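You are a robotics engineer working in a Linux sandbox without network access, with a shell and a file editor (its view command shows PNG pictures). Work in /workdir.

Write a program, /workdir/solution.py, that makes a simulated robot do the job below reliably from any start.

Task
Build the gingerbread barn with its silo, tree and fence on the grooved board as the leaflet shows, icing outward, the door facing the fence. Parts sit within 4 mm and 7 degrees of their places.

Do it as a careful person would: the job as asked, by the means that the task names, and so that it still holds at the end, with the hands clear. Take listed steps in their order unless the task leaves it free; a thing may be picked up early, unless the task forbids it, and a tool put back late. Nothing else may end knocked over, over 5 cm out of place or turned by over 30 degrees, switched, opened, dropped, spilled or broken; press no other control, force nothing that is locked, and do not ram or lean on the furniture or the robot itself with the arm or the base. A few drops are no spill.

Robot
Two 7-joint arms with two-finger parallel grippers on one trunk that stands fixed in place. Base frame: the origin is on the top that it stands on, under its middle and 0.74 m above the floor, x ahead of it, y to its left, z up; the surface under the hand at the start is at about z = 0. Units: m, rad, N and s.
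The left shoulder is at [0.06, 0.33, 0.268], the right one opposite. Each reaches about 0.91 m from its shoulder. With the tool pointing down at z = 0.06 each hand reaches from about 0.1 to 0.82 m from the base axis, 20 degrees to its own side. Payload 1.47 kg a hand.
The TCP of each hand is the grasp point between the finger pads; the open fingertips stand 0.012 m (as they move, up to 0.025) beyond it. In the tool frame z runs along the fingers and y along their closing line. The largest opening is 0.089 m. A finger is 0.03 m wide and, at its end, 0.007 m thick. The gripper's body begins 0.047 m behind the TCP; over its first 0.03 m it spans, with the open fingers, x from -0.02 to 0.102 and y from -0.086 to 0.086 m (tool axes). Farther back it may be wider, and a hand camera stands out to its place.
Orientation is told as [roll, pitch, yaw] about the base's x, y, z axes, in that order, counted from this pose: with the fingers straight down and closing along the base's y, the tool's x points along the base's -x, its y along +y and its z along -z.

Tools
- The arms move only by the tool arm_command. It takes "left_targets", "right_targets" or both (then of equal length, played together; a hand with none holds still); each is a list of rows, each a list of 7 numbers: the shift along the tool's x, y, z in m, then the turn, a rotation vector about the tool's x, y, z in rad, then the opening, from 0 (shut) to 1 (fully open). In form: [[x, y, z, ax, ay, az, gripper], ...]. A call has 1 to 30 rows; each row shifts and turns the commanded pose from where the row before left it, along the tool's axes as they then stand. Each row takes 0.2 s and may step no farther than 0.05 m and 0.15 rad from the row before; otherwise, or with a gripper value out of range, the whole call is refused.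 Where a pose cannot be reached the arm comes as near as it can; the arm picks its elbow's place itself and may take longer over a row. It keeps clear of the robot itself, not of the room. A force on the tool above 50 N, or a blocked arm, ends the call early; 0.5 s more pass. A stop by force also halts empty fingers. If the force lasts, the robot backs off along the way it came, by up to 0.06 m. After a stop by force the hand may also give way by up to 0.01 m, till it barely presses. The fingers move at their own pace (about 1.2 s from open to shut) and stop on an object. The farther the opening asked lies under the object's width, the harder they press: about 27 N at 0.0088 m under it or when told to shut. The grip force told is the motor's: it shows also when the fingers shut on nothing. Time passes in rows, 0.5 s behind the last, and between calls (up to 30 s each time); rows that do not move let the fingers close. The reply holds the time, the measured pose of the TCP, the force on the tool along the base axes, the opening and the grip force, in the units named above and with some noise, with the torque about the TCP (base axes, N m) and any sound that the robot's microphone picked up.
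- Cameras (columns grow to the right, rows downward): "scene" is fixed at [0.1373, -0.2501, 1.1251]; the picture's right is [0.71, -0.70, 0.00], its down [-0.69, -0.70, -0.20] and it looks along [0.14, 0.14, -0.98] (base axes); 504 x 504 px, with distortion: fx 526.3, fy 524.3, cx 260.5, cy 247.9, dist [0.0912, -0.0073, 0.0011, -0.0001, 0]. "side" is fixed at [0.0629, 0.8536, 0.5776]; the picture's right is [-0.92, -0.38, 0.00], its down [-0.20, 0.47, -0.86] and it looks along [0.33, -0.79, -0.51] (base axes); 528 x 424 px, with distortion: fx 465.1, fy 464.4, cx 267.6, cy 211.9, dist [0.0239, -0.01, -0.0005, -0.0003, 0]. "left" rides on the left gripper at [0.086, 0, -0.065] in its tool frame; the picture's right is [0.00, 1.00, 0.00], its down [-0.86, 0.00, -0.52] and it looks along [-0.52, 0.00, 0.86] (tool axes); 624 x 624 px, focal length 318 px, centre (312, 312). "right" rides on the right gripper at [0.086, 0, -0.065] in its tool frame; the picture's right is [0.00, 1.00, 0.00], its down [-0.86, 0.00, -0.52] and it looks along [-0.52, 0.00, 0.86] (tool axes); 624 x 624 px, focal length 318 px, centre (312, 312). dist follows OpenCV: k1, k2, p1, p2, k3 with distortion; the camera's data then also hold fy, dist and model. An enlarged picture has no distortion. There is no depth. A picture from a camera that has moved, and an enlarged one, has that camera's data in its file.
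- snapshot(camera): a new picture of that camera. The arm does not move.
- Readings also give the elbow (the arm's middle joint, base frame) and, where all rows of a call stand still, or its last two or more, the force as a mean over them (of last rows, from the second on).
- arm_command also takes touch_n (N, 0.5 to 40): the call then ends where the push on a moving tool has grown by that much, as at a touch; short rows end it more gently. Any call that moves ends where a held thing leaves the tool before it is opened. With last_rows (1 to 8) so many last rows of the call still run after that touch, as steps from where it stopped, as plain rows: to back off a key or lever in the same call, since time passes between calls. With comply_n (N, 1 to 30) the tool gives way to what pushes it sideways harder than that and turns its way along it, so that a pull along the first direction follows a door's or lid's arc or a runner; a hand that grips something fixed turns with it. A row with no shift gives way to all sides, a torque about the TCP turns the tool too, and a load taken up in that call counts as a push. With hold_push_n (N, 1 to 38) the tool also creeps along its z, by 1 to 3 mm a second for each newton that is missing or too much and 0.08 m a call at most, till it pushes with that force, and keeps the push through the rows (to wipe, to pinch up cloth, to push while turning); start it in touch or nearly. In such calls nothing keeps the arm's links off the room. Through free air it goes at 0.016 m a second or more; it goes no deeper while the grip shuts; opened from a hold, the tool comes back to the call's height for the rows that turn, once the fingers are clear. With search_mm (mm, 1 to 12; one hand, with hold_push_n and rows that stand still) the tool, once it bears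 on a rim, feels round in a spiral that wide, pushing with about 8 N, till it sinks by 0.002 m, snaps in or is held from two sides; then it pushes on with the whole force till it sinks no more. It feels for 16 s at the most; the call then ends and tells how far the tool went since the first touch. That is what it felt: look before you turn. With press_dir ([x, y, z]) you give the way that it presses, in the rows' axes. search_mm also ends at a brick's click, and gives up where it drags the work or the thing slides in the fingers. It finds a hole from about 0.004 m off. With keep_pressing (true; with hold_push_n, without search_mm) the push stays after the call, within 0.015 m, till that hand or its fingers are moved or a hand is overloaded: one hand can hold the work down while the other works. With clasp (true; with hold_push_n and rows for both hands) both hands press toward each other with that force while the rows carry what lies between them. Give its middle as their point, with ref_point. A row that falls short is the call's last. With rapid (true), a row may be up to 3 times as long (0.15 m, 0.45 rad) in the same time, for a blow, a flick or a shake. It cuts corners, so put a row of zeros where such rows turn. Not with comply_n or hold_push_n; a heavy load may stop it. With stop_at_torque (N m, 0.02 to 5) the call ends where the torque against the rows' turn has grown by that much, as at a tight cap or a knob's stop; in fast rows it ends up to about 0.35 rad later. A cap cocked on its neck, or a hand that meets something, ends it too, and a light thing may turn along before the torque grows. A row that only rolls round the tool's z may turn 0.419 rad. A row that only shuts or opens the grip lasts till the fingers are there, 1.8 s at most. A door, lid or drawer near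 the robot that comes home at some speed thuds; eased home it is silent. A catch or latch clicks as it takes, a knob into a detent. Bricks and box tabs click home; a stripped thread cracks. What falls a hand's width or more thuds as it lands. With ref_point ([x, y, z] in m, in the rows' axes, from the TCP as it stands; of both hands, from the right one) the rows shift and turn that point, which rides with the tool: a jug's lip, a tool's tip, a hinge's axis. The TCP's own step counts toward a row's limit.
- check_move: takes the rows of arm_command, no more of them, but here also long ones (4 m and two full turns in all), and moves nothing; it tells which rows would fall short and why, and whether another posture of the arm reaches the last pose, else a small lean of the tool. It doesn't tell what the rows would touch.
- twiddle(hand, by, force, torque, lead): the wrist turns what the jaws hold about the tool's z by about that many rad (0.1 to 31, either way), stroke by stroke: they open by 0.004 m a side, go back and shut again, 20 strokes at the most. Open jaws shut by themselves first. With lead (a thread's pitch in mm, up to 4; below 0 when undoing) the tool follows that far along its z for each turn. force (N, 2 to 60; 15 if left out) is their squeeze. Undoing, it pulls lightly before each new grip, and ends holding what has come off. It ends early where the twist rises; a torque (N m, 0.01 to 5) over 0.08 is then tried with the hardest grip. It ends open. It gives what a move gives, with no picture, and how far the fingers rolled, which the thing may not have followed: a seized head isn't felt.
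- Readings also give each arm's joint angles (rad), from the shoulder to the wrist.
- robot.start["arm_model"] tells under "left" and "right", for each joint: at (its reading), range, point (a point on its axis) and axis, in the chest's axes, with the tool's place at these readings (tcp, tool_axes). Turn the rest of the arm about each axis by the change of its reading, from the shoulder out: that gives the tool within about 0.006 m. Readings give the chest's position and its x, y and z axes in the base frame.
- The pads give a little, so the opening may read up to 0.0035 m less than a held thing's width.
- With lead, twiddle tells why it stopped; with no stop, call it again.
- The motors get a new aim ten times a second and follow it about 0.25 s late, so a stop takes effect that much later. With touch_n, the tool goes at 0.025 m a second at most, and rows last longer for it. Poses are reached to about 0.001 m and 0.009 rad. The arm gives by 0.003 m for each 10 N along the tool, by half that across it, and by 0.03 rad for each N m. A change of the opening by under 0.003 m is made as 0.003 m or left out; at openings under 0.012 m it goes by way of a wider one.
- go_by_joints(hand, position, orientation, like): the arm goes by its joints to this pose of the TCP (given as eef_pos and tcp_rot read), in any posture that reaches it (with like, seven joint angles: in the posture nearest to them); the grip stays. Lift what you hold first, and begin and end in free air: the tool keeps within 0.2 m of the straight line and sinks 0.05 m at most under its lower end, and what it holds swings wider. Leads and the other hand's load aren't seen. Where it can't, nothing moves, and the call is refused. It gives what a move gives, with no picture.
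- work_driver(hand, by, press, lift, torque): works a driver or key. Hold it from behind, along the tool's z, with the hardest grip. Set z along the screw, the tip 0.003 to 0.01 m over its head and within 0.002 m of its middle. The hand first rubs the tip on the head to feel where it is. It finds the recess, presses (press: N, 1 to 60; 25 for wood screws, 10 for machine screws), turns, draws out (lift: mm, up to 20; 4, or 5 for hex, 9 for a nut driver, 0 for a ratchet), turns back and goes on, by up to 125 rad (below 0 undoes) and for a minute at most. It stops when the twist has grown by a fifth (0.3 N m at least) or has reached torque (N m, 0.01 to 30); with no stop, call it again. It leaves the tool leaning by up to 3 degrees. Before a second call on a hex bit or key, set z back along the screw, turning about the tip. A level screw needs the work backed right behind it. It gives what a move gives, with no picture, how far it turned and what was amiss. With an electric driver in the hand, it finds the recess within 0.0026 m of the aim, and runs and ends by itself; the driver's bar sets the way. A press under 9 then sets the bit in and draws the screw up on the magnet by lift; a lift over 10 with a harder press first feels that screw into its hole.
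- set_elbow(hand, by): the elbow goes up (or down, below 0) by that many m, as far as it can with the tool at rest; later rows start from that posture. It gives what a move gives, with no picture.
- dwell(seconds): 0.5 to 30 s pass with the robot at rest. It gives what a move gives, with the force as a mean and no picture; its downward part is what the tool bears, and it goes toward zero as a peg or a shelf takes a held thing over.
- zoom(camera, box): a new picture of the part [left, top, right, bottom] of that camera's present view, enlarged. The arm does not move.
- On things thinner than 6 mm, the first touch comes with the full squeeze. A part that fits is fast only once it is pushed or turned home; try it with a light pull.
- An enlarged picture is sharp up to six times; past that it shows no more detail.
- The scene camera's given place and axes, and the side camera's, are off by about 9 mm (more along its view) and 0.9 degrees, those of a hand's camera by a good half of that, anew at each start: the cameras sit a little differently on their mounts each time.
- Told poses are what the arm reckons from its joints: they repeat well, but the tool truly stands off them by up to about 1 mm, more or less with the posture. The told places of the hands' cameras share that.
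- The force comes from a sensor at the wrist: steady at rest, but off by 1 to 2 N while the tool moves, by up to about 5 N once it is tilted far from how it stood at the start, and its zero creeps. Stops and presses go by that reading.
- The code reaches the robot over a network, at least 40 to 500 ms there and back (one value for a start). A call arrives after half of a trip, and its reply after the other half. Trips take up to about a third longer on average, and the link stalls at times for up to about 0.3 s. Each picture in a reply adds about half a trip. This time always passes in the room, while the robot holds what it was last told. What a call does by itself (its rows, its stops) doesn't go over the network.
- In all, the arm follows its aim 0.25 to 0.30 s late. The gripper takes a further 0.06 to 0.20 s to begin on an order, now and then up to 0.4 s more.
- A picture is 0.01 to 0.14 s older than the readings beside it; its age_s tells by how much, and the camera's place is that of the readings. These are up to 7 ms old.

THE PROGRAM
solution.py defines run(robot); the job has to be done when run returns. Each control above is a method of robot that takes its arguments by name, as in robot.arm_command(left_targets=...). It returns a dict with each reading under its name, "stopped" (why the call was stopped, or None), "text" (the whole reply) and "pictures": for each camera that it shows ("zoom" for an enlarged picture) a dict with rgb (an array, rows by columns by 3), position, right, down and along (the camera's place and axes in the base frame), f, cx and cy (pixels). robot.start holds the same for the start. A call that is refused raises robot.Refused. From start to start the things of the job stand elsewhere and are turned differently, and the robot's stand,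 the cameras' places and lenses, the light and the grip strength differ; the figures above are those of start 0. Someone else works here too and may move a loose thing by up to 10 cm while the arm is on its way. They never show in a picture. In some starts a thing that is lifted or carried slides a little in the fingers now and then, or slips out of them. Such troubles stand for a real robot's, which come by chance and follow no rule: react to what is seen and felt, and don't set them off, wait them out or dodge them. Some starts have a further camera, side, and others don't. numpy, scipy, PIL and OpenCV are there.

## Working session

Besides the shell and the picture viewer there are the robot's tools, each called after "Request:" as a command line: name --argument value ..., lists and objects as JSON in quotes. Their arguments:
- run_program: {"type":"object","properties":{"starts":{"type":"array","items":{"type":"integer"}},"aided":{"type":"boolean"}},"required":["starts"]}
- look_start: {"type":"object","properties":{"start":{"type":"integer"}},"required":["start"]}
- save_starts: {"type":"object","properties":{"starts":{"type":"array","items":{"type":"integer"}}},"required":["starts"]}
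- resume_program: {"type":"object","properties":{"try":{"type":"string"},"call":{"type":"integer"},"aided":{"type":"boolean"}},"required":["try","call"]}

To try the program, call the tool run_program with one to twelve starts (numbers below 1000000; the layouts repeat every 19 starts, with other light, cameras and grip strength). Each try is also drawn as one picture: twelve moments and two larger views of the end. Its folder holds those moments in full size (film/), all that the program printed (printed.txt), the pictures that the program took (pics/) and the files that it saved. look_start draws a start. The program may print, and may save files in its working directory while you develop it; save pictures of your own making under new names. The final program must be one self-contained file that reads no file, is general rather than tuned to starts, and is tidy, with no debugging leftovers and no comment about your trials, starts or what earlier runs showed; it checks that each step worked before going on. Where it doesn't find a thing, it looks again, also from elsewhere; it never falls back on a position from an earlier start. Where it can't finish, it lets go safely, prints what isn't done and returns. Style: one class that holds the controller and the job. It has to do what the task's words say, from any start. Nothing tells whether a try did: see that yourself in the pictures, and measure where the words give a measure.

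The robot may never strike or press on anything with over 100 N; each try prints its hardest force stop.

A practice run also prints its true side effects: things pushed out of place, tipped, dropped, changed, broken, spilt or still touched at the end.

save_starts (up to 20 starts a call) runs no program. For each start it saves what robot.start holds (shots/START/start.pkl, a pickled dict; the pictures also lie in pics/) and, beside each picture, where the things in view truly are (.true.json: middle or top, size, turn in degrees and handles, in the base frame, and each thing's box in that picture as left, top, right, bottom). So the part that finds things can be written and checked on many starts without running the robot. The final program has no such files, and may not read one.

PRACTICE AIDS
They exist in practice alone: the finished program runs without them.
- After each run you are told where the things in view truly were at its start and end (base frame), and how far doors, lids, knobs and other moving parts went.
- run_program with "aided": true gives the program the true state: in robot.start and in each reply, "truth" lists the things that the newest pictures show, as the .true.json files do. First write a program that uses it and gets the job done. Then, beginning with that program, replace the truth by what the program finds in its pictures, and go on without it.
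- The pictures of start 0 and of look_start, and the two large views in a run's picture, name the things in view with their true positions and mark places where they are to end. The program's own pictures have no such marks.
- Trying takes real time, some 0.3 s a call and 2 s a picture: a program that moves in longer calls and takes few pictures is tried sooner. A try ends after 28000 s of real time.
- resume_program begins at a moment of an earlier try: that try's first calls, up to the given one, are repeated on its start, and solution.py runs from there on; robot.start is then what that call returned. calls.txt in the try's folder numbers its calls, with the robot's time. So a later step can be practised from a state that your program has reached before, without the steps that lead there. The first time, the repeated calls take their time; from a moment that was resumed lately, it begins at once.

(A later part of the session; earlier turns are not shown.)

```bash
cd /workdir; sed -n 480,960p dev/main.py
```

```text
        """A picture from a hand's camera, enlarged on the points if there are any."""
        tool = self.tool(hand)
        whole = self.robot.start["pictures"][hand]
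        width = whole["rgb"].shape[0]
        side = width
        if points is not None:
            lens = SimpleNamespace(pose=tool @ self.mount[hand], f=whole["f"],
                                   centre=np.array([whole["cx"], whole["cy"]]))
            cloud = np.vstack([points + sign * margin * axis for axis in np.eye(3) for sign in (-1, 1)])
            pixels = np.clip(self.project(lens, cloud), 0, width)
            side = int(np.clip(np.ptp(pixels, axis=0).max(), width / 6, width))
        if side > 0.9 * width:
            picture = self.robot.snapshot(camera=hand)["pictures"][hand]
        else:
            left, top = np.clip((pixels.min(0) + pixels.max(0) - side) / 2, 0, width - side).astype(int).tolist()
            picture = self.robot.zoom(camera=hand, box=[left, top, left + side, top + side])["pictures"]["zoom"]
        axes = np.c_[picture["right"], picture["down"], picture["along"]] @ self.nominal_mount[:3, :3].T
        tool[:3, :3] = Rotation.from_matrix(axes).as_matrix()
        view = self.make_view(hand, picture, tool @ self.mount[hand])
        view.hand, view.tool, view.fingers = hand, tool, self.hand_model(self.opening(hand))
        return view

    def screens(self, view, thing=None):
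        """The shapes, with their poses, that may hide a thing in a view."""
        others = [(t.shape, t.pose) for t in self.things if t is not thing and t.pose is not None]
        return others + ([(view.fingers, view.tool)] if view.hand else [])

    def outline(self, view, thing, pose):
        """The thing's edge points that should show: their paints, places, outward and running directions."""
        shape, eye = thing.shape, apply(inv(pose), view.pose[:3, 3])
        rays = unit(eye - shape.points)
        facing, other = (rays * shape.first).sum(1), (rays * shape.second).sum(1)
        creased = thing.kind == "board"
        chosen = np.flatnonzero((shape.first[:, 2] > 0.9) & (facing > 0) if creased else facing * other < 0)
        points, rays, first, second = shape.points[chosen], rays[chosen], shape.first[chosen], shape.second[chosen]
        across = unit(np.cross(shape.along[chosen], rays))
        across *= np.sign((across * (second + first * (facing[chosen] * other[chosen] < 0)[:, None])).sum(1))[:, None]
        if creased:
            shown = ~blocked(shape, points + 2e-4 * first, eye, 1e-5)
        else:
            shown = ~blocked(shape, points + 8e-4 * across - 0.2 * rays, eye)
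            rounding = ((first + second) * across).sum(1) / (1 + (first * second).sum(1)) - 1
            points = points - shape.bevel * rounding[:, None] * across
        points, across, rays = apply(pose, points), across @ pose[:3, :3].T, rays @ pose[:3, :3].T
        pixels = self.project(view, points)
        shown &= ((pixels > 3) & (pixels < view.size - 4)).all(1)
        for screen, place in self.screens(view, thing):
            sight = apply(place, screen.middle) - points
            near = shown & (norm(np.cross(sight, rays), axis=1) < screen.radius + 0.003)
            if near.any():
                behind = 0.3 * (screen.paint == shape.paint)
                for side in (-1e-3, 1e-3):
                    probe = points[near] + side * across[near] - behind * rays[near]
                    shown[near] &= ~blocked(screen, apply(inv(place), probe), apply(inv(place), view.pose[:3, 3]))
        chosen = chosen[shown]
        return shape.paints[chosen], points[shown], across[shown], shape.along[chosen] @ pose[:3, :3].T

    def measure(self, view, thing, pose, reach):
        """For each outline point: place, outward direction, offset of the edge seen there, and trust in it."""
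        paints, points, across, along = self.outline(view, thing, pose)
        if len(points) == 0:
            return points, across, np.zeros(0), np.zeros(0)
        pixels = self.project(view, points)
        tangent = unit(self.project(view, points + 1e-4 * along) - pixels)
        normal = tangent[:, ::-1] * (-1, 1)
        scale = ((self.project(view, points + 1e-4 * across) - pixels) * normal).sum(1) / 1e-4
        normal, scale = normal * np.sign(scale)[:, None], np.maximum(np.abs(scale), 1)
        half = int(np.clip(reach * np.median(scale), 3, 90)) + 4
        steps = np.arange(-half, half + 1)
        line = pixels[:, None] + steps[None, :, None] * normal[:, None]
        grids = [(line + k * tangent[:, None]).astype(np.float32) for k in (-1.5, 0, 1.5)]

        def profile(image):
            return sum(cv2.remap(image, g, None, cv2.INTER_LINEAR, borderMode=cv2.BORDER_REPLICATE) for g in grids) / 3

        colours = profile(view.rgb)
        slope = norm(colours[:, 4:-2] - colours[:, 2:-4], axis=2)
        likeness = sum(profile(view.maps[p]) * (paints == p)[:, None] for p in set(paints))
        drop = np.clip(likeness[:, :-6] - likeness[:, 6:], 0, 1)
        crest = np.zeros(slope.shape, bool)
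        crest[:, 1:-1] = (slope[:, 1:-1] >= slope[:, :-2]) & (slope[:, 1:-1] > slope[:, 2:])
        merit = crest * np.sqrt(slope * drop) * np.exp(-0.5 * (steps[3:-3] / np.maximum(reach * scale, 2)[:, None]) ** 2)
        row, best = np.arange(len(points)), np.clip(merit.argmax(1), 1, slope.shape[1] - 2)
        before, top, after = slope[row, best - 1], slope[row, best], slope[row, best + 1]
        fine = np.clip(0.5 * (before - after) / np.minimum(before - 2 * top + after, -1e-6), -1, 1)
        trust = crest[row, best] * ramp(drop[row, best], 0.05, 0.3) * ramp(top, 4, 20)
        return points, across, (steps[3:-3][best] + fine) / scale, trust

    @staticmethod
    def levers(points, across, pose):
        """How far each edge point goes outward as a frame shifts along and turns about its own axes."""
        return np.c_[across @ pose[:3, :3], np.cross(points - pose[:3, 3], across) @ pose[:3, :3]]

    @staticmethod
    def solve(levers, offsets, trust, reach, spread, so_far):
        """The robust least-squares step, held toward the first guess as tightly as the spread says."""
        step, hold = np.zeros(len(spread)), np.asarray(spread, float) ** -2
        for _ in range(8):
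            weights = trust / (1 + ((offsets - levers @ step) / (0.4 * reach)) ** 2) ** 2 / 5e-4 ** 2
            step = np.linalg.solve(levers.T @ (levers * weights[:, None]) + np.diag(hold),
                                   levers.T @ (weights * offsets) - hold * so_far)
        return step

    def fit(self, views, thing, pose, spread, reach=0.006, pivot=None, squash=0.0):
        """Fits the thing's outline to the pictures; gives its pose and the share of the outline that agrees.

        The spread tells how far the pivot may shift and turn, and how much the thing may be squashed along its y.
        """
        pivot = pose if pivot is None else pivot
        inside, total = inv(pivot) @ pose, np.append(np.zeros(6), squash)
        for span in np.geomspace(max(reach, 0.002), 0.001, 7):
            now = pivot @ frame(total[:3], total[3:6])
            squashed = now @ np.diag([1, 1 + np.clip(total[6], -0.3, 0.3), 1, 1]) @ inside
            found = [self.measure(view, thing, squashed, span) for view in views]
            points, across, offsets, trust = (np.concatenate(column) for column in zip(*found))
            levers = np.c_[self.levers(points, across, now), (across @ now[:3, 1]) * apply(inv(now), points)[:, 1]]
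            step = self.solve(levers, offsets, trust, span, spread, total)
            total += step
        slack = max(6e-4, 0.8 * norm(pose[:3, 3] - views[0].pose[:3, 3]) / views[0].f)
        agree = (trust > 0.3) & (np.abs(offsets - levers @ step) < slack)
        return pivot @ frame(total[:3], total[3:6]) @ inside, agree.sum() / max(len(agree), 25)

    def in_sight(self, views, thing):
        """Whether enough of a thing's outline should show to judge it by."""
        return sum(len(self.outline(view, thing, thing.pose)[1]) for view in views) > 40

    def visit(self, hand, points, stands, distance):
        """Takes a picture of the points from the first stand that is free; a stand is heading, bearing and slant."""
        for yaw, bearing, slant in stands:
            eye = points.mean(0) + distance * apply(spot(yaw=bearing, pitch=slant), UP)
            pose = spot(yaw=yaw, pitch=-max(0, slant - 30 * DEG)) @ TOOL_DOWN
            pose[:3, 3] = eye - pose[:3, :3] @ self.mount[hand][:3, 3]
            skin = apply(pose, self.hand_model(89).skin)
            free = self.strain(hand, pose) < 50 and self.headroom(skin) > 0.02 and skin[:, 2].min() > CLEAR_HEIGHT - 0.01
            way = self.way_to(hand, pose) if free else None
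            if way:
                self.move(hand, way)
                return self.look(hand, points, 0.025)
        return None

    def close_ups(self, points, bearings, distance=0.27):
        """Slanted pictures of the points from about these bearings, by the hand that has the easier way."""
        for hand in sorted(HANDS, key=lambda h: abs(norm(points.mean(0)[:2] - self.shoulder[h]) - 0.4)):
            self.make_room(hand)
            self.grip[hand] = 1.0
            views = [self.visit(hand, points, [(bearing + (180 + turn) * DEG, bearing + aside * DEG, slant * DEG)
                                               for slant in (36, 24, 48) for aside in (0, 30, -30, 55, -55)
                                               for turn in (aside, aside + 40, aside - 40)], distance)
                     for bearing in bearings]
            views = [view for view in views if view]
            if len(views) > 1:
                break
        return views

    def calibrate(self, hand):
        """Finds how the camera sits on the hand, from pictures of the board from all round."""
        self.make_room(hand)
        base, views = self.azimuth(hand, self.board.pose), []
        plan = [(40, 50, 0.32), (100, -40, 0.40), (160, 60, 0.33), (205, -70, 0.39), (260, 40, 0.38), (320, -60, 0.33)]
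        for wrist, aside, distance in plan if self.wrist(hand) < np.pi else plan[::-1]:
            stands = [(base + wrist * DEG, base + (wrist + 180 + turn) * DEG, slant * DEG)
                      for slant in (28, 15) for turn in (aside, -aside, 0)]
            views.append(self.visit(hand, apply(self.board.pose, self.board.shape.solids[0]), stands, distance))
        views = [view for view in views if view]
        if len(views) < 3:
            raise Trouble(f"the {hand} camera cannot get round the board")
        self.adjust_mount(hand, views)

    def adjust_mount(self, hand, views):
        """Fits the camera's mount and the board's pose to all the pictures together."""
        board = self.board
        first_pose, first_mount, total = frame(-board.pose[2, 3] * UP) @ board.pose, self.mount[hand], np.zeros(12)
        spread = [0.02, 0.02, 0.0003, 1e-4, 1e-4, 0.1] + [0.006] * 3 + [0.012] * 3
        for span in np.geomspace(0.016, 0.001, 14):
            pose, levers, offsets, trusts = first_pose @ frame(total[:3], total[3:6]), [], [], []
            for view in views:
                view.pose = view.tool @ first_mount @ frame(total[6:9], total[9:])
                points, across, offset, trust = self.measure(view, board, pose, span)
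                levers.append(np.c_[self.levers(points, across, pose), -self.levers(points, across, view.pose)])
                offsets.append(offset)
                trusts.append(trust)
            offsets, trusts = np.concatenate(offsets), np.concatenate(trusts)
            total += self.solve(np.vstack(levers), offsets, 0.2 * trusts, span, spread, total)
        agreement = np.mean((trusts > 0.3) & (np.abs(offsets) < 6e-4))
        self.note("calibrated", hand, len(views), agreement, total)
        if agreement < 0.5:
            raise Trouble(f"the {hand} camera's pictures of the board do not agree")
        self.mount[hand] = first_mount @ frame(total[6:9], total[9:])
        self.calibrated.add(hand)
        self.shift(board, first_pose @ frame(total[:3], total[3:6]))

    def note(self, *words):
        pass

    # ------------------------------------------------------------------ finding

    def silhouettes(self, view, placed):
        """A mask of the pixels that the shapes cover; placed lists shapes with their poses."""
        mask = np.zeros(view.warm.shape, np.uint8)
        for shape, pose in placed:
            for solid in shape.solids:
                points = apply(pose, solid)
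                if ((points - view.pose[:3, 3]) @ view.pose[:3, 2]).min() > 0.005:
                    cv2.fillConvexPoly(mask, cv2.convexHull(self.project(view, points).round().astype(np.int32)), 1)
        return mask

    def pixel_values(self, view, image, points):
        """The image's value where each point shows; zero outside the picture."""
        pixels = np.clip(np.round(self.project(view, points)), -1, view.size).astype(int)
        return np.pad(image, (0, 1))[pixels[..., 1], pixels[..., 0]]

    def evidence(self, view, thing):
        """From -1 to 1 for each pixel: whether it shows the thing's material, where nothing else explains that."""
        paint, width = thing.shape.paint, 1 + 2 * int(np.ceil(0.003 * view.f / view.pose[2, 3]))
        regions = {"biscuit": np.maximum.reduce([ramp(view.warm - 0.6 * view.yellow, 0.03, 0.07), view.maps["biscuit"],
                                                 view.maps["green"] * (thing.kind != "silo")]),
                   "white": ramp(view.maps["white"], 0.25, 0.4) * ramp(np.hypot(view.warm, view.yellow), 0.25, 0.15),
                   "red": view.maps["red"], "blue": view.maps["blue"]}
        likeness = cv2.morphologyEx(regions[paint].astype(np.float32), cv2.MORPH_CLOSE, np.ones((width, width)))
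        excuse = regions[{"rack": "biscuit", "rest": "white"}[thing.kind]] if paint == "blue" else 0
        known = self.silhouettes(view, [s for s in self.screens(view, thing) if s[0].paint in (paint, "red", "black")])
        return np.where(cv2.dilate(known, np.ones((width, width))), 0, likeness - (1 - likeness) * (1 - excuse))

    def gather(self, views, maps, shape, poses):
        """How much evidence the shape's silhouette covers at each pose; a view that is blocked counts little."""
        axes = poses[:, :3, :3].transpose(0, 2, 1)
        points, normals = shape.patches @ axes + poses[:, None, :3, 3], shape.normals @ axes
        gathered = 0
        for view, evidence in zip(views, maps):
            facing = np.maximum(normals @ unit(view.pose[:3, 3] - points.mean(1))[..., None], 0)[..., 0]
            gathered += np.maximum((facing * self.pixel_values(view, evidence, points)).mean(1), -0.1 * facing.mean(1))
        return gathered

    def guesses(self, views, maps, shape, heights, attitudes):
        """Poses of a shape round about the places where the evidence for it is thickest."""
        cells = CELLS[norm(CELLS - MAST, axis=2) > (0.2 if shape.paint == "blue" else 0)]
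< truncated lines 237-258 >
...n [seeds[i] for i in np.argsort(-best) if best[i] > max(0.05, 0.6 * best.max())]

    def clearest(self, views, maps, shape, pose, count):
        """The hands' views in which a shape at this pose shows best."""
        merits = [bool(view.hand) * self.gather([view], [image], shape, pose[None])[0]
                  * view.f / norm(view.pose[:3, 3] - pose[:3, 3]) for view, image in zip(views, maps)]
        return [views[i] for i in np.argsort(merits)[::-1][:count]]

    def find(self, views, thing):
        """Looks for a thing that stands upright on the table or in its holder; tells whether its outline was found."""
        shape, maps = thing.shape, [self.evidence(view, thing) for view in views]
        if thing.kind in HOLDERS:
            candidates = [(self.where(home), home.base) for home in self.stations(thing)[::2]]
        else:
            poses = self.guesses(views, maps, shape, [shape.middle[2]], [spot(yaw=k * 30 * DEG) for k in range(6)])
            poses = self.hunt(views, maps, shape, poses, [0.008, 0.008, 0, 0, 0, 0.25])[:3]
            candidates = [(pose @ spot(yaw=turn), None) for pose in poses for turn in (0, np.pi)[:1 + (thing is self.board)]]
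        best, spread = 0.5 if thing.lost and thing.kind in HOLDERS else 0.2, [0.01, 0.01, 0.0003, 0.02 if thing.kind in PLATES else 0.002, 0.002, 0.1, 1e-4]
        for pose, base in candidates:
            chosen = self.clearest(views, maps, shape, pose, 1 if thing is self.board else 2)
            pose, support = self.fit(chosen, thing, pose, spread, 0.004 if base else 0.012)
            self.note("found", thing.name, support, pose[:3, 3], heading(pose) / DEG)
            if support > best:
                best, thing.pose, thing.base = support, pose, base
        return thing.pose is not None

    def track_down(self, views, part):
        """Looks for a part that may lie anywhere and any way up, and checks it from near by."""
        shape, sway = part.shape, [0.008] * 3 + [0.3] * 3
        attitudes = [spot(yaw=yaw * DEG) @ frame(turn=(roll * DEG, 0, 0)) @ spot(pitch=pitch * DEG)
                     for yaw in range(0, 180, 45) for roll in range(-90, 90, 45) for pitch in range(0, 360, 60)]
        maps = [self.evidence(view, part) for view in views]
        poses = self.guesses(views, maps, shape, (0.006, 0.022, 0.04, 0.06, 0.085, 0.11), attitudes)
        middles = []
        for pose in self.hunt(views, maps, shape, poses, sway):
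            middle = apply(pose, shape.middle)
            if len(middles) == 2 or any(norm(middle - other) < 0.04 for other in middles):
                continue
            middles.append(middle)
            near = self.close_ups(middle + circle(0.6 * shape.radius + 0.01, 0), np.array([60, 180, 300]) * DEG)
            both = near + self.clearest(views, maps, shape, pose, 3)
            poses = [frame(middle + 0.01 * step) @ attitude @ frame(-shape.middle)
                     for step in np.vstack([np.eye(3), -np.eye(3)]) for attitude in attitudes]
            poses = self.hunt(both, [self.evidence(view, part) for view in both], shape, poses + [pose], sway)
            fits = [self.fit(near, part, pose, [0.005] * 3 + [0.15] * 3 + [1e-4], 0.008, frame(middle))
                    for pose in poses if near]
            fits = [found for found in fits if apply(found[0], shape.corners)[:, 2].min() > -0.004]
            pose, support = max(fits, key=lambda found: found[1], default=(None, 0))
            self.note("tracked", part.name, len(near), [round(found[1], 2) for found in fits], middle)
            if support > 0.45:
                part.pose, part.base, part.stays = pose, None, []
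                self.read_icing(near, part)
                if part.kind in ("stick", "silo", "dome"):
                    axis, mark = ((0, 1, 0), 2) if part.kind == "stick" else (UP, 0)
                    spins = [part.pose @ frame(turn=np.multiply(axis, angle * DEG)) for angle in range(360)]
                    part.pose = max(spins, key=lambda spun: spun[2, mark])
                self.note("lies", part.name, apply(part.pose, shape.middle), part.pose[2, :3])
                return True
        return False

    def read_icing(self, views, part):
        """Turns the part's pose the way round that its icing shows, and tells the two gables apart."""
        taken = [t.name for t in self.things if t is not part and t.kind == "gable"]
        names = [name for name in ICING if name.endswith(part.kind) and name not in taken]
        shape, seen = part.shape, {}
        for view in views:
            points = apply(part.pose, shape.dots + 7e-4 * shape.dot_normals)
            shown = (shape.dot_normals @ part.pose[:3, :3].T * unit(view.pose[:3, 3] - points)).sum(1) > 0.25
            for screen, place in self.screens(view):
                shown &= ~blocked(screen, apply(inv(place), points), apply(inv(place), view.pose[:3, 3]))
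            for key, image in (("any", np.ones(view.warm.shape)), *((key, view.maps[key]) for key in ("icing", "green"))):
                seen[key] = seen.get(key, 0) + shown * self.pixel_values(view, image, points)
        centre = frame(shape.solids[0].mean(0) * UP)
        turns = np.pi * np.array([(0, 0, 0), (0, 0, 1), (0, 1, 0), (1, 0, 0)])[:2 if part.kind == "gable" else 4]
        choices = []
        for name, flip in product(names, [centre @ frame(turn=turn) @ inv(centre) for turn in turns]) if views else ():
            colour, low, high = ICING[name]
            local = apply(flip, shape.dots) / MM
            inside = ((local > low) & (local < high)).all(1)
            merit = np.where(inside, seen[colour] - 0.06 * seen["any"], -seen["icing"] - seen["green"]).sum()
            choices.append((round(merit + 1e-3 * (part.pose @ flip)[2, 2], 6), name, part.pose @ flip, seen[colour][inside].sum()))
        _, part.name, part.pose, amount = max(choices, key=lambda c: c[0], default=(0, part.name, part.pose, 0))
        part.read = amount > 5
        self.note("icing", part.name, amount, [round(c[0]) for c in choices])

    def carve(self, views):
        """Maps how high things other than the kit may stand: space is free where wood or the kit shows through it."""
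        clear = []
        for view in views:
            wood = (np.abs(view.warm - WOOD[0]) < 0.07) & (np.abs(view.yellow - WOOD[1]) < 0.16)
            kit = self.silhouettes(view, [(t.shape, t.pose) for t in self.things if t.pose is not None])
            mask = cv2.dilate(kit, np.ones((9, 9))) | wood
            clear.append(cv2.morphologyEx(cv2.morphologyEx(mask, cv2.MORPH_CLOSE, np.ones((3, 3))), cv2.MORPH_OPEN, np.ones((7, 7)))
                         * (1 - self.silhouettes(view, [(view.fingers, view.tool)] if view.hand else [])))
        solid = np.min([norm(CELLS - post, axis=2) for post in (*self.shoulder.values(), (0, 0))], axis=0) > 0.12
        self.heights = np.zeros(MAP_SIZE)
        for level, height in enumerate(np.arange(0.01, 0.35, 0.015)):
            points = np.dstack([CELLS, np.full(MAP_SIZE, height)])
            solid &= sum(self.pixel_values(view, mask, points) for view, mask in zip(views, clear)) < 1 + (level < 8)
            if level == 0:
                solid = binary_opening(solid, np.ones((4, 4)))
            self.heights[solid] = height + 0.015
            solid = binary_dilation(solid) if level < 6 else solid
        self.heights = grey_closing(self.heights, (5, 5))

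    # ------------------------------------------------------------------ the kit

    def shift(self, thing, pose):
        """Gives a thing a new pose; what stands on it goes along."""
        for other in self.things:
            if other.base is thing and other.pose is not None:
                other.pose = pose @ inv(thing.pose) @ other.pose
        thing.pose = pose

    def corners(self, thing):
        return apply(thing.pose, thing.shape.corners)

    def refine(self, views, thing, reach=0.006):
        """Fits a thing near where it is thought to be; keeps the pose if the outline agrees."""
        start, lean, give = thing.pose, 0.002, 1e-4
        standing = start[2, 2] > 0.995 and abs(start[2, 3]) < 0.003
        if standing:
            start = spot(*start[:2, 3] / MM, 0, heading(start))
        elif thing.kind in PLATES and abs(start[2, 1]) < 0.2:
            lean, give = 0.02, 0.1
        foot = np.append(start[:2, 3], apply(start, thing.shape.corners)[:, 2].min())
        pose, support = self.fit(views, thing, start, [0.01, 0.01, 0.0003, lean, 0.002, 0.1, give], reach,
                                 frame(foot, heading(start) * UP))
        self.note("refine", thing.name, support, (pose[:3, 3] - thing.pose[:3, 3]), turn_of(pose @ inv(thing.pose)))
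        found = support > (0.4 if thing.kind in ("board", "rack", "rest", "silo") else 0.55)
        if found:
            self.shift(thing, spot(*pose[:3, 3] / MM, heading(pose)) if standing else pose)
        return found

    def grasps(self, part, tumbled):
        """Ways to hold a part: the tool in the part's frame, width, opening to come in with, and cost."""
        def ways(base, heights, width, squeeze, spare, yaws, leans, rough=False):
            found = []
            for (shallow, height), yaw, lean in product(enumerate(heights), yaws, (0, *leans, *np.negative(leans))):
                tips = base @ spot(z=height + 0.1 * abs(lean), yaw=yaw * DEG, pitch=lean * DEG) @ spot(-9.5 * np.sign(lean))
                x, y, z = apply(inv(tips), part.shape.skin).T / MM
                between = y[(np.abs(x) < 15.5) & (z > 0)] if width is None else np.array([-width, width]) / 2
                span = np.ptp(between)
                found.append(SimpleNamespace(width=span, squeeze=squeeze, opening=min(span + spare, 88.9), rough=rough,
                                             cost=abs(lean) / 20 * (not tumbled) + shallow + 2 * (span > 80) + 99 * (span > 86),
                                             pose=tips @ spot(0, between.min() + span / 2, fingertip(span)) @ TOOL_DOWN))
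            return found

        all_round = range(0, 360, 30)
        grasps = ways(np.eye(4), *{
            "gable": ((50, 62), 7, 3, 15, (0, 180), (20, 35, 50)),
            "wall": ((24, 32), 7, 3, 15, (0, 180), (20, 35)),
            "tree": ((32, 42), 7, 3, 15, (0, 180), (20, 35)),
            "fence": ((16,), 68, 4.6, 14, (90, 270), (12, 25)),
            "roof": ((8.7,), 20, 3.8, 16, all_round, (15, 28)),
            "stick": ((-4,), 12, 4, 14, (90, 270), (15,)),
            "silo": ((48,), 38, 4.2, 16, all_round, (15, 30, 45, 60)[:3 + tumbled]),
            "dome": ((7.8,), 40, 5, 16, all_round, (15, 28)),
        }[part.kind])
        if not tumbled:
            return grasps
        for x, z, angle in EDGE_GRIPS.get(part.kind, ()):
            for mirror, face in product((0, np.pi), (-1, 1)):
                base = spot(yaw=mirror) @ spot(x, 3.5 * face, z, 0, -angle * DEG) @ frame(turn=(face * 90 * DEG, 0, 0))
                grasps += ways(base, (1.2,), None, 4.6, 14, (90, 270), (45, 58), True)
        if part.kind in ("wall", "fence"):
            for pitch in (0, np.pi):
                grasps += ways(frame(part.shape.middle) @ spot(pitch=pitch), (-4,), 7, 3, 15, (0, 180), (45,), True)
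        if part.kind == "roof":
            for y, pitch in product((-10, 10), (0, np.pi)):
                grasps += ways(spot(0, y, 3.35, 0, pitch), (-2.2, 1), 69.2, 4.6, 10, (90, 270), (45,), True)
        return grasps

    def seats(self, part):
        """Where the part may go, in the board's frame: pose, way out, and depth of the guided stretch."""
        def seat(pose, depth, turns=(0,), out=UP, lead=0 * UP):
            return [SimpleNamespace(base=self.board, pose=pose @ spot(yaw=turn * DEG), depth=depth * MM, out=out,
                                    lead=lead) for turn in turns]

        def built(kind):
            return [inv(self.board.pose) @ t.pose for t in self.things if t.kind == kind and t.seat and t is not part]

        x, y = BARN
        if part.kind == "gable":
            side = 1 if part.name == "window gable" else -1
            return seat(spot(x, y + side * (GABLE_OFFSET + 0.1), FLOOR, (1 + side) * 90 * DEG), 12)
        if part.kind == "fence":
            return seat(spot(*FENCE_PLACE, FLOOR), 12, (0, 180))
        if part.kind == "tree":
            return seat(spot(*TREE_PLACE, FLOOR), 12, (0, 180))
        if part.kind == "silo":
            return seat(spot(*SILO_PLACE, FLOOR), 12, range(0, 360, 30))
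        if part.kind == "dome":
            top = apply(built("silo")[0], (0, 0, 0.086)) / MM
            return seat(spot(top[0], top[1], FLOOR + 86 - 6.8), 7, range(0, 360, 30))
        gables = built("gable")
        ridge = np.mean([apply(pose, (0, 0, 0.06)) for pose in gables], axis=0) / MM
        if part.kind == "stick":
            return seat(spot(ridge[0], y, FLOOR + PEAK + 6.2), 8, (0, 180))
        free = [s for s in (-1, 1) if all(s * (pose[0, 3] - x * MM) < 0 for pose in built(part.kind))]
        if part.kind == "wall":
            return [s for side in free for s in seat(spot(x + side * WALL_OFFSET, ridge[1], FLOOR, side * 90 * DEG), 62)]
        slopes = [spot(ridge[0], y, FLOOR + PEAK, (1 - side) * 90 * DEG, PITCH) @ spot(35.6) for side in free]
        return [s for pose in slopes for s in seat(pose, 7, (0, 180), pose[:3, 2], -0.002 * pose[:3, 0])]

    def stations(self, part, tumbled=False):
        """Where the part can stand for a while: free slots of the racks, the rest, or free spots of the table."""
        def station(base, pose):
            return SimpleNamespace(base=base, pose=pose, depth=0.012 if base else 0.004, out=UP, lead=0 * UP)

        shape, on_end = part.shape, [frame(turn=(side * 90 * DEG, 0, 0)) for side in (-1, 1)]
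        slotted, loose = ([np.eye(4)], []) if part.kind in HOLDERS else ([], [np.eye(4)])
        if tumbled:
            sideways = {"wall": (90, 180, 270), "fence": (90, 180, 270), "gable": (71.5, -71.5)}.get(part.kind, ())
            slotted += [resting(shape, spot(pitch=angle * DEG)) for angle in sideways]
            slotted += [spot(z=59.1) @ turn @ spot(z=-3.35) for turn in on_end if part.kind == "roof"]
            loose += [resting(shape, turn) for turn in on_end if part.kind in (*EDGE_GRIPS, "silo")]
            loose += [spot(z=6)] * (part.kind == "stick")
        slots = [spot(z=20)] if part.kind == "stick" else [spot(0, y, RACK_FLOOR) for y in RACK_SLOTS]
        holders = [t for t in self.things if t.kind == HOLDERS.get(part.kind, "rack") and t.pose is not None]
        stations = [station(holder, slot @ attitude) for holder, slot, attitude in product(holders, slots, slotted)]
        stations = [s for s in stations if self.room(shape, self.where(s), (part, s.base)) > 0.015]
        stations += [station(None, place @ spot(yaw=yaw * DEG) @ attitude) for attitude in loose
                     for place in self.free_spots(part)[:4 if tumbled else 10] for yaw in (0, 90)]
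```

```bash
cd /workdir; sed -n 960,1425p dev/main.py
```

```text
                     for place in self.free_spots(part)[:4 if tumbled else 10] for yaw in (0, 90)]
        return [station(s.base, frame(s.pose[:3, 3]) @ spot(yaw=yaw) @ frame(-s.pose[:3, 3]) @ s.pose)
                for s in stations for yaw in (0, np.pi)]

    def free_spots(self, part):
        """Spots of the table with room for the part, the roomiest and handiest first."""
        disc = make_shape(turned([(part.shape.radius / MM, 0), (part.shape.radius / MM, 20)]), "white", spacing=8)
        spots = [spot(x, y) for x in range(130, 500, 50) for y in range(-600, 601, 50)]
        rooms = [min(self.room(disc, s, (part,)), 0.04 + self.headroom(apply(s, 1.5 * disc.skin)), 0.05,
                     min(norm(s[:2, 3] - base) for base in self.shoulder.values()) - 0.19) for s in spots]
        ranks = [room - 0.05 * norm(s[:2, 3] - (0.33, 0)) for s, room in zip(spots, rooms)]
        return [spots[i] for i in np.argsort(ranks)[::-1] if rooms[i] > 0.01]

    @staticmethod
    def where(seat):
        return seat.pose if seat.base is None else seat.base.pose @ seat.pose

    # ------------------------------------------------------------------ planning

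    def room(self, shape, pose, ignored):
        """The least room between a shape at this pose and the things about, but for the ignored ones."""
        skin = apply(pose, shape.skin)
        least = 1
        for thing in self.things:
            if thing.pose is not None and not any(thing is other for other in ignored):
                local = apply(inv(thing.pose), skin)
                near = norm(local - thing.shape.middle, axis=1) < thing.shape.radius + 0.03
                if near.any():
                    edges = apply(inv(pose) @ thing.pose, thing.shape.points[::3])
                    least = min(least, gap(thing.shape, local[near]).min(), gap(shape, edges).min())
        return least

    def squeeze_cost(self, tool, opening, part, least):
        """A cost for how near the hand comes to the table and to anything but the part."""
        hand = self.hand_model(opening)
        skin = apply(tool, hand.skin)
        room = min(skin[:, 2].min(), self.room(hand, tool, (part,)), max(self.headroom(skin), 0.0015))
        return 3 * ramp(room, 0.012, 0) + 12 * ramp(self.headroom(skin), 0.03, -0.09) + 100 * (room < least)

    def strain(self, hand, tool):
        """A rough cost for how awkward a pose is for an arm."""
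        wrist_place = apply(tool, (0, 0, -0.247))[:2]
        radius = norm(wrist_place - self.shoulder[hand])
        other = norm(wrist_place - self.shoulder[HANDS[1 - HANDS.index(hand)]])
        turn = abs(wrap(heading(tool) - self.azimuth(hand, tool)))
        return (3 * ramp(radius, 0.26, 0.2) + 3 * ramp(radius, 0.55, 0.8) + 2 * ramp(other, 0.24, 0.14)
                + 1.5 * ramp(turn, 0.6, 0) + 6 * (1 + tool[2, 2]) + 100 * (not 0.19 < radius < 0.76 or other < 0.12
                                                                              or tool[2, 2] > -0.4))

    def hover(self, goal, seat):
        axes = self.where(seat) @ inv(seat.pose)
        return frame(axes[:3, :3] @ seat.out * (seat.depth + 0.016)) @ goal

    def efforts(self, part, pose, grasps, taking):
        """For each hand and grasp, a cost for taking the part from this pose or for leaving it there."""
        efforts = np.array([[self.strain(hand, pose @ grasp.pose) for grasp in grasps] for hand in HANDS])
        for i in np.flatnonzero(efforts.min(0) < 50):
            tool, grasp = pose @ grasps[i].pose, grasps[i]
            if taking:
                failed = sum(np.allclose(grasp.pose, other) for other in part.tried if other is not None)
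                efforts[:, i] += grasp.cost + 2 * failed + self.squeeze_cost(tool, grasp.opening, part, 0.0005)
            else:
                efforts[:, i] += self.squeeze_cost(tool, min(grasp.width + 8, 88.9), part, -0.004 * (part.kind == "stick"))
        return np.where(efforts < 50, efforts, np.inf)

    def options(self, part, grasps, seats, costs):
        """Every hand, grasp and seat of finite cost, the easiest first."""
        options = []
        for s, h, g in np.argwhere(np.isfinite(costs)):
            take, put = part.pose @ grasps[g].pose, self.where(seats[s]) @ grasps[g].pose
            wrists = [(heading(pose) - self.azimuth(HANDS[h], pose)) % (2 * np.pi) for pose in (take, put)]
            options.append(SimpleNamespace(cost=costs[s, h, g] + 0.15 * abs(wrists[1] - wrists[0]), hand=HANDS[h],
                                           grasp=grasps[g], seat=seats[s], take=take, put=put))
        return sorted(options, key=lambda option: option.cost)

    def choose(self, part, options):
        """The first of the options that its arm can follow all the way, or None."""
        for hand in dict.fromkeys(o.hand for o in options):
            self.make_room(hand)
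            for tried, option in enumerate([o for o in options if o.hand == hand][:16]):
                if self.fly(hand, *self.post_over(hand, option.take)):
                    there, wrist = self.route(hand, self.tool(hand), option.take, self.wrist(hand))
                    cargo = apply(inv(option.grasp.pose), part.shape.corners)
                    onward, _ = self.route(hand, option.take, self.hover(option.put, option.seat), wrist, cargo)
                    if self.can_reach(hand, there + onward + [option.put]):
                        self.note("plan", part.name, hand, tried, option.cost, option.grasp.cost * 20)
                        return option
        return None

    def plan(self, part):
        """A way to bring the part to its seat, or else to a station from which its seat is easier to get to."""
        tumbled = part.pose[2, 2] < 0.9
        grasps, seats = self.grasps(part, tumbled), self.seats(part)
        here = self.efforts(part, part.pose, grasps, True)
        ends = np.array([self.efforts(part, self.where(seat), grasps, False) for seat in seats])
        ends[..., [grasp.rough for grasp in grasps]] = np.inf
        option = self.choose(part, self.options(part, grasps, seats, here + ends))
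        part.stays.append(part.pose)
        stations = [] if option else [s for s in self.stations(part, tumbled)
                                      if all(norm(self.where(s) - pose) > 0.03 for pose in part.stays)]
        if stations:
            takes, puts = (np.array([self.efforts(part, self.where(s), grasps, taking) for s in stations])
                           for taking in (True, False))
            onward = ends.min(0)
            for _ in range(4):
                relays = puts + (takes + onward).min((1, 2), keepdims=True) + 3
                onward = np.minimum(onward, relays.min(0))
            option = self.choose(part, self.options(part, grasps, stations, here + relays))
        if option is None:
            raise Trouble(f"no hand can take the {part.name} to its place")
        return option

    # ------------------------------------------------------------------ handling

    def holding(self, hand):
        return self.readings[hand + "_grasp_force"] > 1.5

    def squeeze(self, hand, part, grasp):
        """Shuts the fingers gently on the part; grips anew where they came down on it too hard."""
        for tried in range(3):
            if tried:
                self.set_opening(hand, grasp.opening)
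            self.set_opening(hand, grasp.width - grasp.squeeze + 0.2 * tried)
            self.note("gripped", part.name, self.opening(hand), self.readings[hand + "_grasp_force"])
            if self.readings[hand + "_grasp_force"] < 16:
                break
        if grasp.rough and self.readings[hand + "_grasp_force"] < 4:
            self.set_opening(hand, max(grasp.width - grasp.squeeze - 3.5, 0))
        if abs(self.opening(hand) - grasp.width) > 3 + 3 * grasp.rough or not self.holding(hand):
            self.set_opening(hand, grasp.opening)
            raise Trouble(f"the fingers missed the {part.name}")

    def pick(self, hand, part, grasp):
        """Looks at the part from just above it, grips it and makes sure that it is held."""
        self.grip[hand] = grasp.opening * MM / FULL_OPENING
        back = fingertip(grasp.opening) + 45 - apply(inv(grasp.pose), part.shape.corners)[:, 2].min() / MM
        above, views, by_faces = part.pose @ grasp.pose @ spot(z=-back), [], grasp.width < 8
        part.lost = True
        part.tried.append(grasp.pose)
        self.travel(hand, above)
        for side in (-1, 1) if by_faces else ():
            aside = frame(0.03 * UP) @ above @ spot(-50, 110 * side)
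            way = [frame(0.03 * UP) @ above, aside]
            if not views and self.squeeze_cost(aside, grasp.opening, part, 0.02) < 1 and self.can_reach(hand, way):
                self.move(hand, way)
                views.append(self.look(hand, self.corners(part)))
                self.move(hand, [way[0], above])
        if not self.refine(views + [self.look(hand, self.corners(part))], part):
            raise Trouble(f"the {part.name} is not where it was")
        take = part.pose @ grasp.pose
        self.move(hand, [take @ spot(z=35 - back)])
        self.send(hand, self.rows(hand, [take], 0.005) + self.still(hand, 2), touch_n=6)
        if norm((inv(take) @ self.tool(hand))[:3, 3]) > 0.003:
            raise Trouble(f"the fingers do not get round the {part.name}")
        held = inv(self.tool(hand)) @ part.pose
        self.squeeze(hand, part, grasp)
        if by_faces:
            normal = inv(grasp.pose)[1, :3] @ held[:3, :3].T
            held = frame(turn=np.cross(normal, (0, 1, 0))) @ held
            held[1, 3] = inv(grasp.pose)[1, 3]
        part.held, part.taken, part.down, part.slide, part.grasp = held, held, -self.tool(hand)[2, :3] * (1, 0, 1), 0, grasp
        part.base, part.seat, part.pose, self.load[hand] = None, None, None, part
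        self.move(hand, [frame(0.02 * UP) @ self.tool(hand)], 0.01)

    def look_at_load(self, hand, seat):
        """Measures how the part lies in the fingers and, in the same picture, where its seat is."""
        part, target = self.load[hand], self.where(seat)
        if not self.holding(hand):
            raise Trouble(f"the {part.name} slipped out")
        view = self.look(hand, np.vstack([apply(self.tool(hand), self.cargo(hand)), target[:3, 3]]), 0.01)
        by_faces = part.grasp.width < 8
        squash = 0 if by_faces or part.kind in ("stick", "dome") else min((self.opening(hand) + 0.3) / part.grasp.width - 1, 0)

        def merit(slide):
            pose = view.tool @ np.diag([1, 1 + squash, 1, 1]) @ frame(slide * MM * part.down) @ part.taken
            _, _, offsets, trust = self.measure(view, part, pose, 0.0015)
            return (2 * trust * ramp(np.abs(offsets), 0.002, 0.0005) - 1).sum(), len(trust)

        merits = {slide: merit(slide) for slide in range(-6, 41)}
        best = max(merits, key=merits.get)
        self.note("slide", part.name, best, merits[best][0], merits[part.slide], squash)
        if abs(best - part.slide) > 2 and merits[best][0] > merits[part.slide][0] + 0.2 * merits[part.slide][1] + 5:
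            part.slide = best
            self.note("SLID", part.name, best)
        guess, pivot = view.tool @ frame(part.slide * MM * part.down) @ part.taken, view.tool @ spot(z=12)
        if by_faces:
            spread, pivot = [1e-5, 2e-4, 1e-5, 0.003, 1e-5, 0.003, 0.1], view.tool @ spot(86, 0, -65)
        elif part.slide or part.grasp.rough:
            spread = [0.0015, 0.001, 0.0015, 0.03, 0.08, 0.03, 0.1]
        else:
            spread = [0.0004, 0.0007, 0.0004, 0.01, 0.01, 0.01, 0.1]
        pose, support = self.fit([view], part, guess, spread, 0.004 + 0.004 * (spread[0] > 0.001), pivot, squash)
        self.note("in hand", part.name, support, (pose[:3, 3] - guess[:3, 3]) @ view.tool[:3, :3],
                  turn_of(pose @ inv(guess)) @ view.tool[:3, :3])
        part.pose = pose if support > 0.5 else guess
        part.held = inv(view.tool) @ part.pose
        if seat.base is not None:
            pose, support = self.fit([view], seat.base, seat.base.pose, [0.001, 0.001] + [1e-5] * 3 + [0.003, 1e-4],
                                     0.002, frame(target[:3, 3]))
            self.note("near seat", support, (pose @ seat.pose)[:3, 3] - target[:3, 3])
            if support > 0.4:
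                self.shift(seat.base, pose)

    def hops(self, part, seat):
        """The sideways shifts, in the base frame, at which to try a seat one after the other."""
        line = np.array([0, 1, -1, 2, -2, 3, -3, 4, -4])[:, None] * MM
        if seat.base is not None and seat.base.kind == "rack":
            return line * seat.base.pose[:3, 1]
        if part.slide and part.grasp.width < 8:
            return 1.4 * line[:7] * self.where(seat)[:3, 0]
        grid = sorted(((i + j / 2, j * 0.87) for i in range(-3, 4) for j in range(-3, 4)),
                      key=lambda p: np.hypot(p[0], 1.2 * p[1]))[:19]
        return np.array(grid) * MM * (0.7 if part.kind == "silo" else 1.1) @ self.where(seat)[:3, :2].T

    def place(self, hand, seat):
        """Lines the held part up over its seat and lowers it till it bears on the bottom."""
        part = self.load[hand]

        def over():
            return self.hover(self.where(seat) @ inv(part.held), seat)

        def level_goal(height, aside=0):
            """The tool as it is turned now, with the part's foot that high over the seat."""
            pose = self.tool(hand)
            foot = self.where(seat)[:3, 3] + aside + lead * (height > 0.0025)
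            pose[:3, 3] += foot + height * out - (pose @ part.held)[:3, 3]
            return pose

        axes = (self.where(seat) @ inv(seat.pose))[:3, :3]
        out, lead = axes @ seat.out, axes @ seat.lead
        self.travel(hand, frame(0.025 * out) @ over())
        if seat.base is not None:
            views = [self.look(hand, self.corners(seat.base))]
            if not self.refine(views, seat.base, 0.004) and self.in_sight(views, seat.base) and not part.grasp.rough:
                self.note("doubt", seat.base.name)
                if self.fit(views, seat.base, seat.base.pose, [1e-3] * 7, 0.002)[1] < 0.25:
                    raise Trouble(f"the {seat.base.name} is not where it was")
        self.look_at_load(hand, seat)
        self.move(hand, [frame(0.015 * out) @ over(), over()], 0.004, touch_n=5)
        for tried, aside in enumerate(self.hops(part, seat)):
            self.look_at_load(hand, seat)
            if norm(turn_of(over() @ inv(self.tool(hand))) * (0.3, 0.3, 1)) > 0.004:
                self.move(hand, [frame(0.006 * out) @ over() @ frame(turn=(0.03, 0, 0)), frame(0.006 * out) @ over(),
                                 over()])
                self.look_at_load(hand, seat)
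            stops = [(seat.depth + 0.007, 0.003), (seat.depth + 0.002, 0.002), (seat.depth - 0.003, 0.0006)]
            stops += [(0.016, 0.003)] * (seat.depth > 0.03) + [(-0.009, 0.001)]
            rows, last = [], self.tool(hand)
            for height, step in stops:
                rows += self.rows(hand, [level_goal(height, aside)], step, start=last)
                last = level_goal(height, aside)
            stopped = self.send(hand, rows, touch_n=2)
            height = (self.tool(hand)[:3, 3] - level_goal(0)[:3, 3]) @ out
            self.note("lowered", part.name, tried, bool(stopped), height * 1000, aside,
                      (self.tool(hand)[:3, 3] - level_goal(0)[:3, 3]) @ self.where(seat)[:3, :3])
            if stopped and (seat.base is None or height < min(0.005, seat.depth / 2 + 5e-4)):
                part.pose, part.base, part.lost = self.where(seat), seat.base, False
                part.seat = seat if seat.base is self.board else None
                return
            self.move(hand, [frame(out * (seat.depth + 0.014 - height)) @ self.tool(hand)])
        raise Trouble(f"the {part.name} does not go in")

    def release(self, hand, away=UP):
        self.set_opening(hand, self.load[hand].grasp.width + 8)
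        self.load[hand] = None
        self.move(hand, [frame(away * 0.07) @ self.tool(hand)], 0.015)

    def set_down(self, hand):
        """Empties a hand after a setback: at a station if it can, else on a free spot of the table."""
        part = self.load[hand]
        part.pose = None
        if not self.holding(hand):
            self.load[hand] = None
            return
        self.move(hand, [frame(0.07 * UP) @ self.tool(hand)], 0.01)
        stations = self.stations(part, part.grasp.rough) if part.tried[-1] is not None else []
        part.tried.append(None)
        costs = [self.efforts(part, self.where(s), [part.grasp], False)[HANDS.index(hand), 0]
                 + norm(turn_of(self.where(s) @ inv(self.tool(hand) @ part.held))) for s in stations]
        for cost, station in sorted(zip(costs, stations), key=lambda pair: pair[0])[:6]:
            if cost < 50 and self.way_to(hand, self.hover(self.where(station) @ inv(part.held), station)):
                self.place(hand, station)
                return self.release(hand)
        for place in self.free_spots(part):
            goal = frame(turn=heading(self.tool(hand)) * UP) @ TOOL_DOWN
            goal[:3, 3] = place[:3, 3] + (0.03 - apply(goal, self.cargo(hand))[:, 2].min()) * UP
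            way = self.way_to(hand, goal)
            if way:
                self.move(hand, way)
                self.send(hand, self.rows(hand, [frame(-0.04 * UP) @ goal], 0.002), touch_n=2)
                return self.release(hand)
        raise Trouble(f"the {part.name} cannot be set down")

    def sits(self, part, seat):
        """Whether the part is well within what is allowed of this seat."""
        error = inv(self.where(seat)) @ part.pose
        axis = {"silo": 2, "dome": 2, "stick": 1}.get(part.kind)
        angle = norm(turn_of(error)) if axis is None else np.arccos(np.clip(error[axis, axis], -1, 1))
        return norm(apply(error, part.shape.middle) - part.shape.middle) < 0.0035 and angle < 6 * DEG

    def inspect(self, views, part):
        """Measures a part in its seat, and gives it up for lost if it is not there."""
        if self.in_sight(views, part):
            give = 0.1 if part.kind in PLATES else 1e-4
            pose, support = self.fit(views, part, part.pose, [0.001, 0.001, 0.0005, 0.02, 0.005, 0.02, give], 0.004)
            error = inv(self.where(part.seat)) @ pose
            self.note("inspect", part.name, support, error[:3, 3], turn_of(error))
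            part.pose = pose if support > 0.5 else part.pose
            if support < 0.3 or not self.sits(part, part.seat):
                part.seat, part.pose, part.base, part.lost = None, None, None, True
        return part.seat is not None

    def audit(self):
        """Looks at what is built from all round; tells whether every part still sits in its place."""
        views = self.close_ups(np.vstack([self.corners(t) for t in self.things if t.seat or t is self.board]),
                               heading(self.board.pose) + np.array([-100, 20, 140]) * DEG, 0.33)
        if not views:
            raise Trouble("the board cannot be looked at")
        self.refine(views, self.board, 0.003)
        roofed = any(t.seat for t in self.things if t.kind == "roof")
        return all([self.inspect(views, t) for t in self.things if t.seat and not (roofed and t.kind in ("gable", "wall"))])

    def install(self, part):
        """Brings a part to its seat, by way of stations where it must."""
        for _ in range(7):
            if part.kind in ("gable", "wall", "fence") and not part.read and abs(part.pose[2, 1]) < 0.5:
                self.read_icing(self.close_ups(self.corners(part), heading(part.pose) + np.array([90, -90]) * DEG), part)
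                if not part.read:
                    part.lost = True
                    raise Trouble(f"the icing of the {part.name} does not show")
            option = self.plan(part)
            self.pick(option.hand, part, option.grasp)
            self.place(option.hand, option.seat)
            self.release(option.hand, unit(self.hover(np.eye(4), option.seat)[:3, 3]))
            if part.seat:
                views = [self.look(option.hand, np.vstack([self.corners(part), apply(part.pose, [(0, 0, -0.02)])]), 0.02)]
                self.refine(views, self.board, 0.002)
                if not self.inspect(views, part):
                    raise Trouble(f"the {part.name} did not stay in its place")
                return
        raise Trouble(f"the {part.name} does not get to its place")

    def overview(self, swing):
        """Pictures of the whole table: from both hands, high up and all round, and from the fixed camera."""
        views = []
        for hand in HANDS:
            self.climb(hand)
            self.set_opening(hand, 18)
        for hand in HANDS:
            self.make_room(hand)
            for azimuth, radius, wrist in LOOKOUTS:
                if self.fly(hand, SIDES[hand] * (azimuth + swing) * DEG, radius, 0.47,
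                            SIDES[hand] * (wrist - 2 * swing) % 360 * DEG):
                    views.append(self.look(hand))
        height, width = self.robot.start["pictures"]["scene"]["rgb"].shape[:2]
        picture = self.robot.zoom(camera="scene", box=[0, 0, width, height])["pictures"]["zoom"]
        pose = frame(picture["position"])
        pose[:3, :3] = np.c_[picture["right"], picture["down"], picture["along"]]
        return views + [self.make_view("scene", picture, pose)]

    def still_there(self, views, thing):
        maps = [self.evidence(view, thing) for view in views]
        chosen = self.clearest(views, maps, thing.shape, thing.pose, 2)
        support = self.fit(chosen, thing, thing.pose, [0.002, 0.002, 3e-4, 0.002, 0.002, 0.02, 1e-4], 0.004)[1]
        self.note("still there", thing.name, support)
        return support > (0.2 if thing.kind == "roof" else 0.35)

    def follow(self, views, holder):
        """Finds the board or a holder anew if it was moved; what stands on it goes along."""
        old = holder.pose
        if old is not None and not self.still_there(views, holder):
            holder.pose = None
            new = holder.pose if self.find(views, holder) else old
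            holder.pose = old
            self.shift(holder, new @ spot(yaw=np.pi * (holder is not self.board and new[:3, 0] @ old[:3, 0] < 0)))

    def seek(self, views, thing):
        """Looks for a thing whose place is not known; a part that has come to lie in a seat is left there."""
        upright = not thing.lost or thing.kind in HOLDERS
        thing.read, thing.stays, thing.name = False, [], thing.kind
        if upright and self.find(views, thing) or thing.kind in ORDER and self.track_down(views, thing):
            thing.lost = False
            if thing is self.next_part():
                thing.seat = next((seat for seat in self.seats(thing) if self.sits(thing, seat)), None)
                thing.base = self.board if thing.seat else thing.base

    def survey(self):
        """Looks over the table, again from elsewhere if need be, till it is known where every thing of the kit is."""
        holders = [t for t in self.things if t.kind in HOLDERS.values()]
        parts = self.things[1 + len(holders):]
        for swing in (0, 14, -8):
            views = self.overview(swing)
            self.follow(views, self.board)
            if self.board.pose is None and not self.find(views, self.board):
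                continue
            for hand in sorted(set(HANDS) - self.calibrated):
                self.carve(views)
                self.calibrate(hand)
            for view in views[:-1]:
                view.pose = view.tool @ self.mount[view.hand]
            seen = self.fit(views[-1:], self.board, self.board.pose, [0.02, 0.02] + [1e-4] * 3 + [0.03, 1e-4], 0.025)[0]
            views[-1].pose = self.board.pose @ inv(seen) @ views[-1].pose
            for holder in holders:
                self.follow(views, holder)
                if holder.pose is None:
                    self.find(views, holder)
            if any(part.seat for part in parts):
                self.audit()
            for part in parts:
                if part.pose is not None and not part.seat and (part.lost or not self.still_there(views, part)):
                    part.pose, part.lost = None, True
            near = []
            if any(part.pose is None and HOLDERS.get(part.kind) == "rack" for part in parts):
                for rack in [t for t in holders if t.kind == "rack" and t.pose is not None]:
                    near += self.close_ups(apply(rack.pose, np.vstack(block(-50, 50, -65, 65, 0, 95)) * MM),
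                                           heading(rack.pose) + np.array([90, -90]) * DEG)
            for part in [part for part in parts if part.pose is None]:
                self.seek(views + near, part)
            for part in parts:
                if part.pose is not None and part.base and not part.read and part.kind in ("gable", "wall", "fence"):
                    self.read_icing(near, part)
            self.carve(views)
            if all(thing.pose is not None for thing in self.things):
                return
        raise Trouble("the " + ", ".join(t.name for t in self.things if t.pose is None) + " cannot be found")

    # ------------------------------------------------------------------ the job

    def pending(self):
        """The parts that are not in their places yet, in the leaflet's order."""
        return [t for name in ORDER for t in self.things if t.name == name and not t.seat]

    def next_part(self):
        return next(iter(self.pending()), None)

    def empty_hands(self):
        for hand in HANDS:
            if self.load[hand] is not None:
                self.set_down(hand)

    def build(self):
        for _ in range(SETBACKS):
            try:
                self.empty_hands()
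                self.survey()
                while self.pending():
                    self.install(self.next_part())
                if self.audit():
                    break
            except Trouble as trouble:
                print(f"Setback: {trouble}.")
                self.note("TROUBLE", trouble)
        self.empty_hands()
        for hand in HANDS:
            self.park(hand)
        missing = [part.name for part in self.pending()]
        print("Not done: " + ", ".join(missing) + "." if missing else "The barn is built.")


def run(robot):
    BarnBuilder(robot).build()
```

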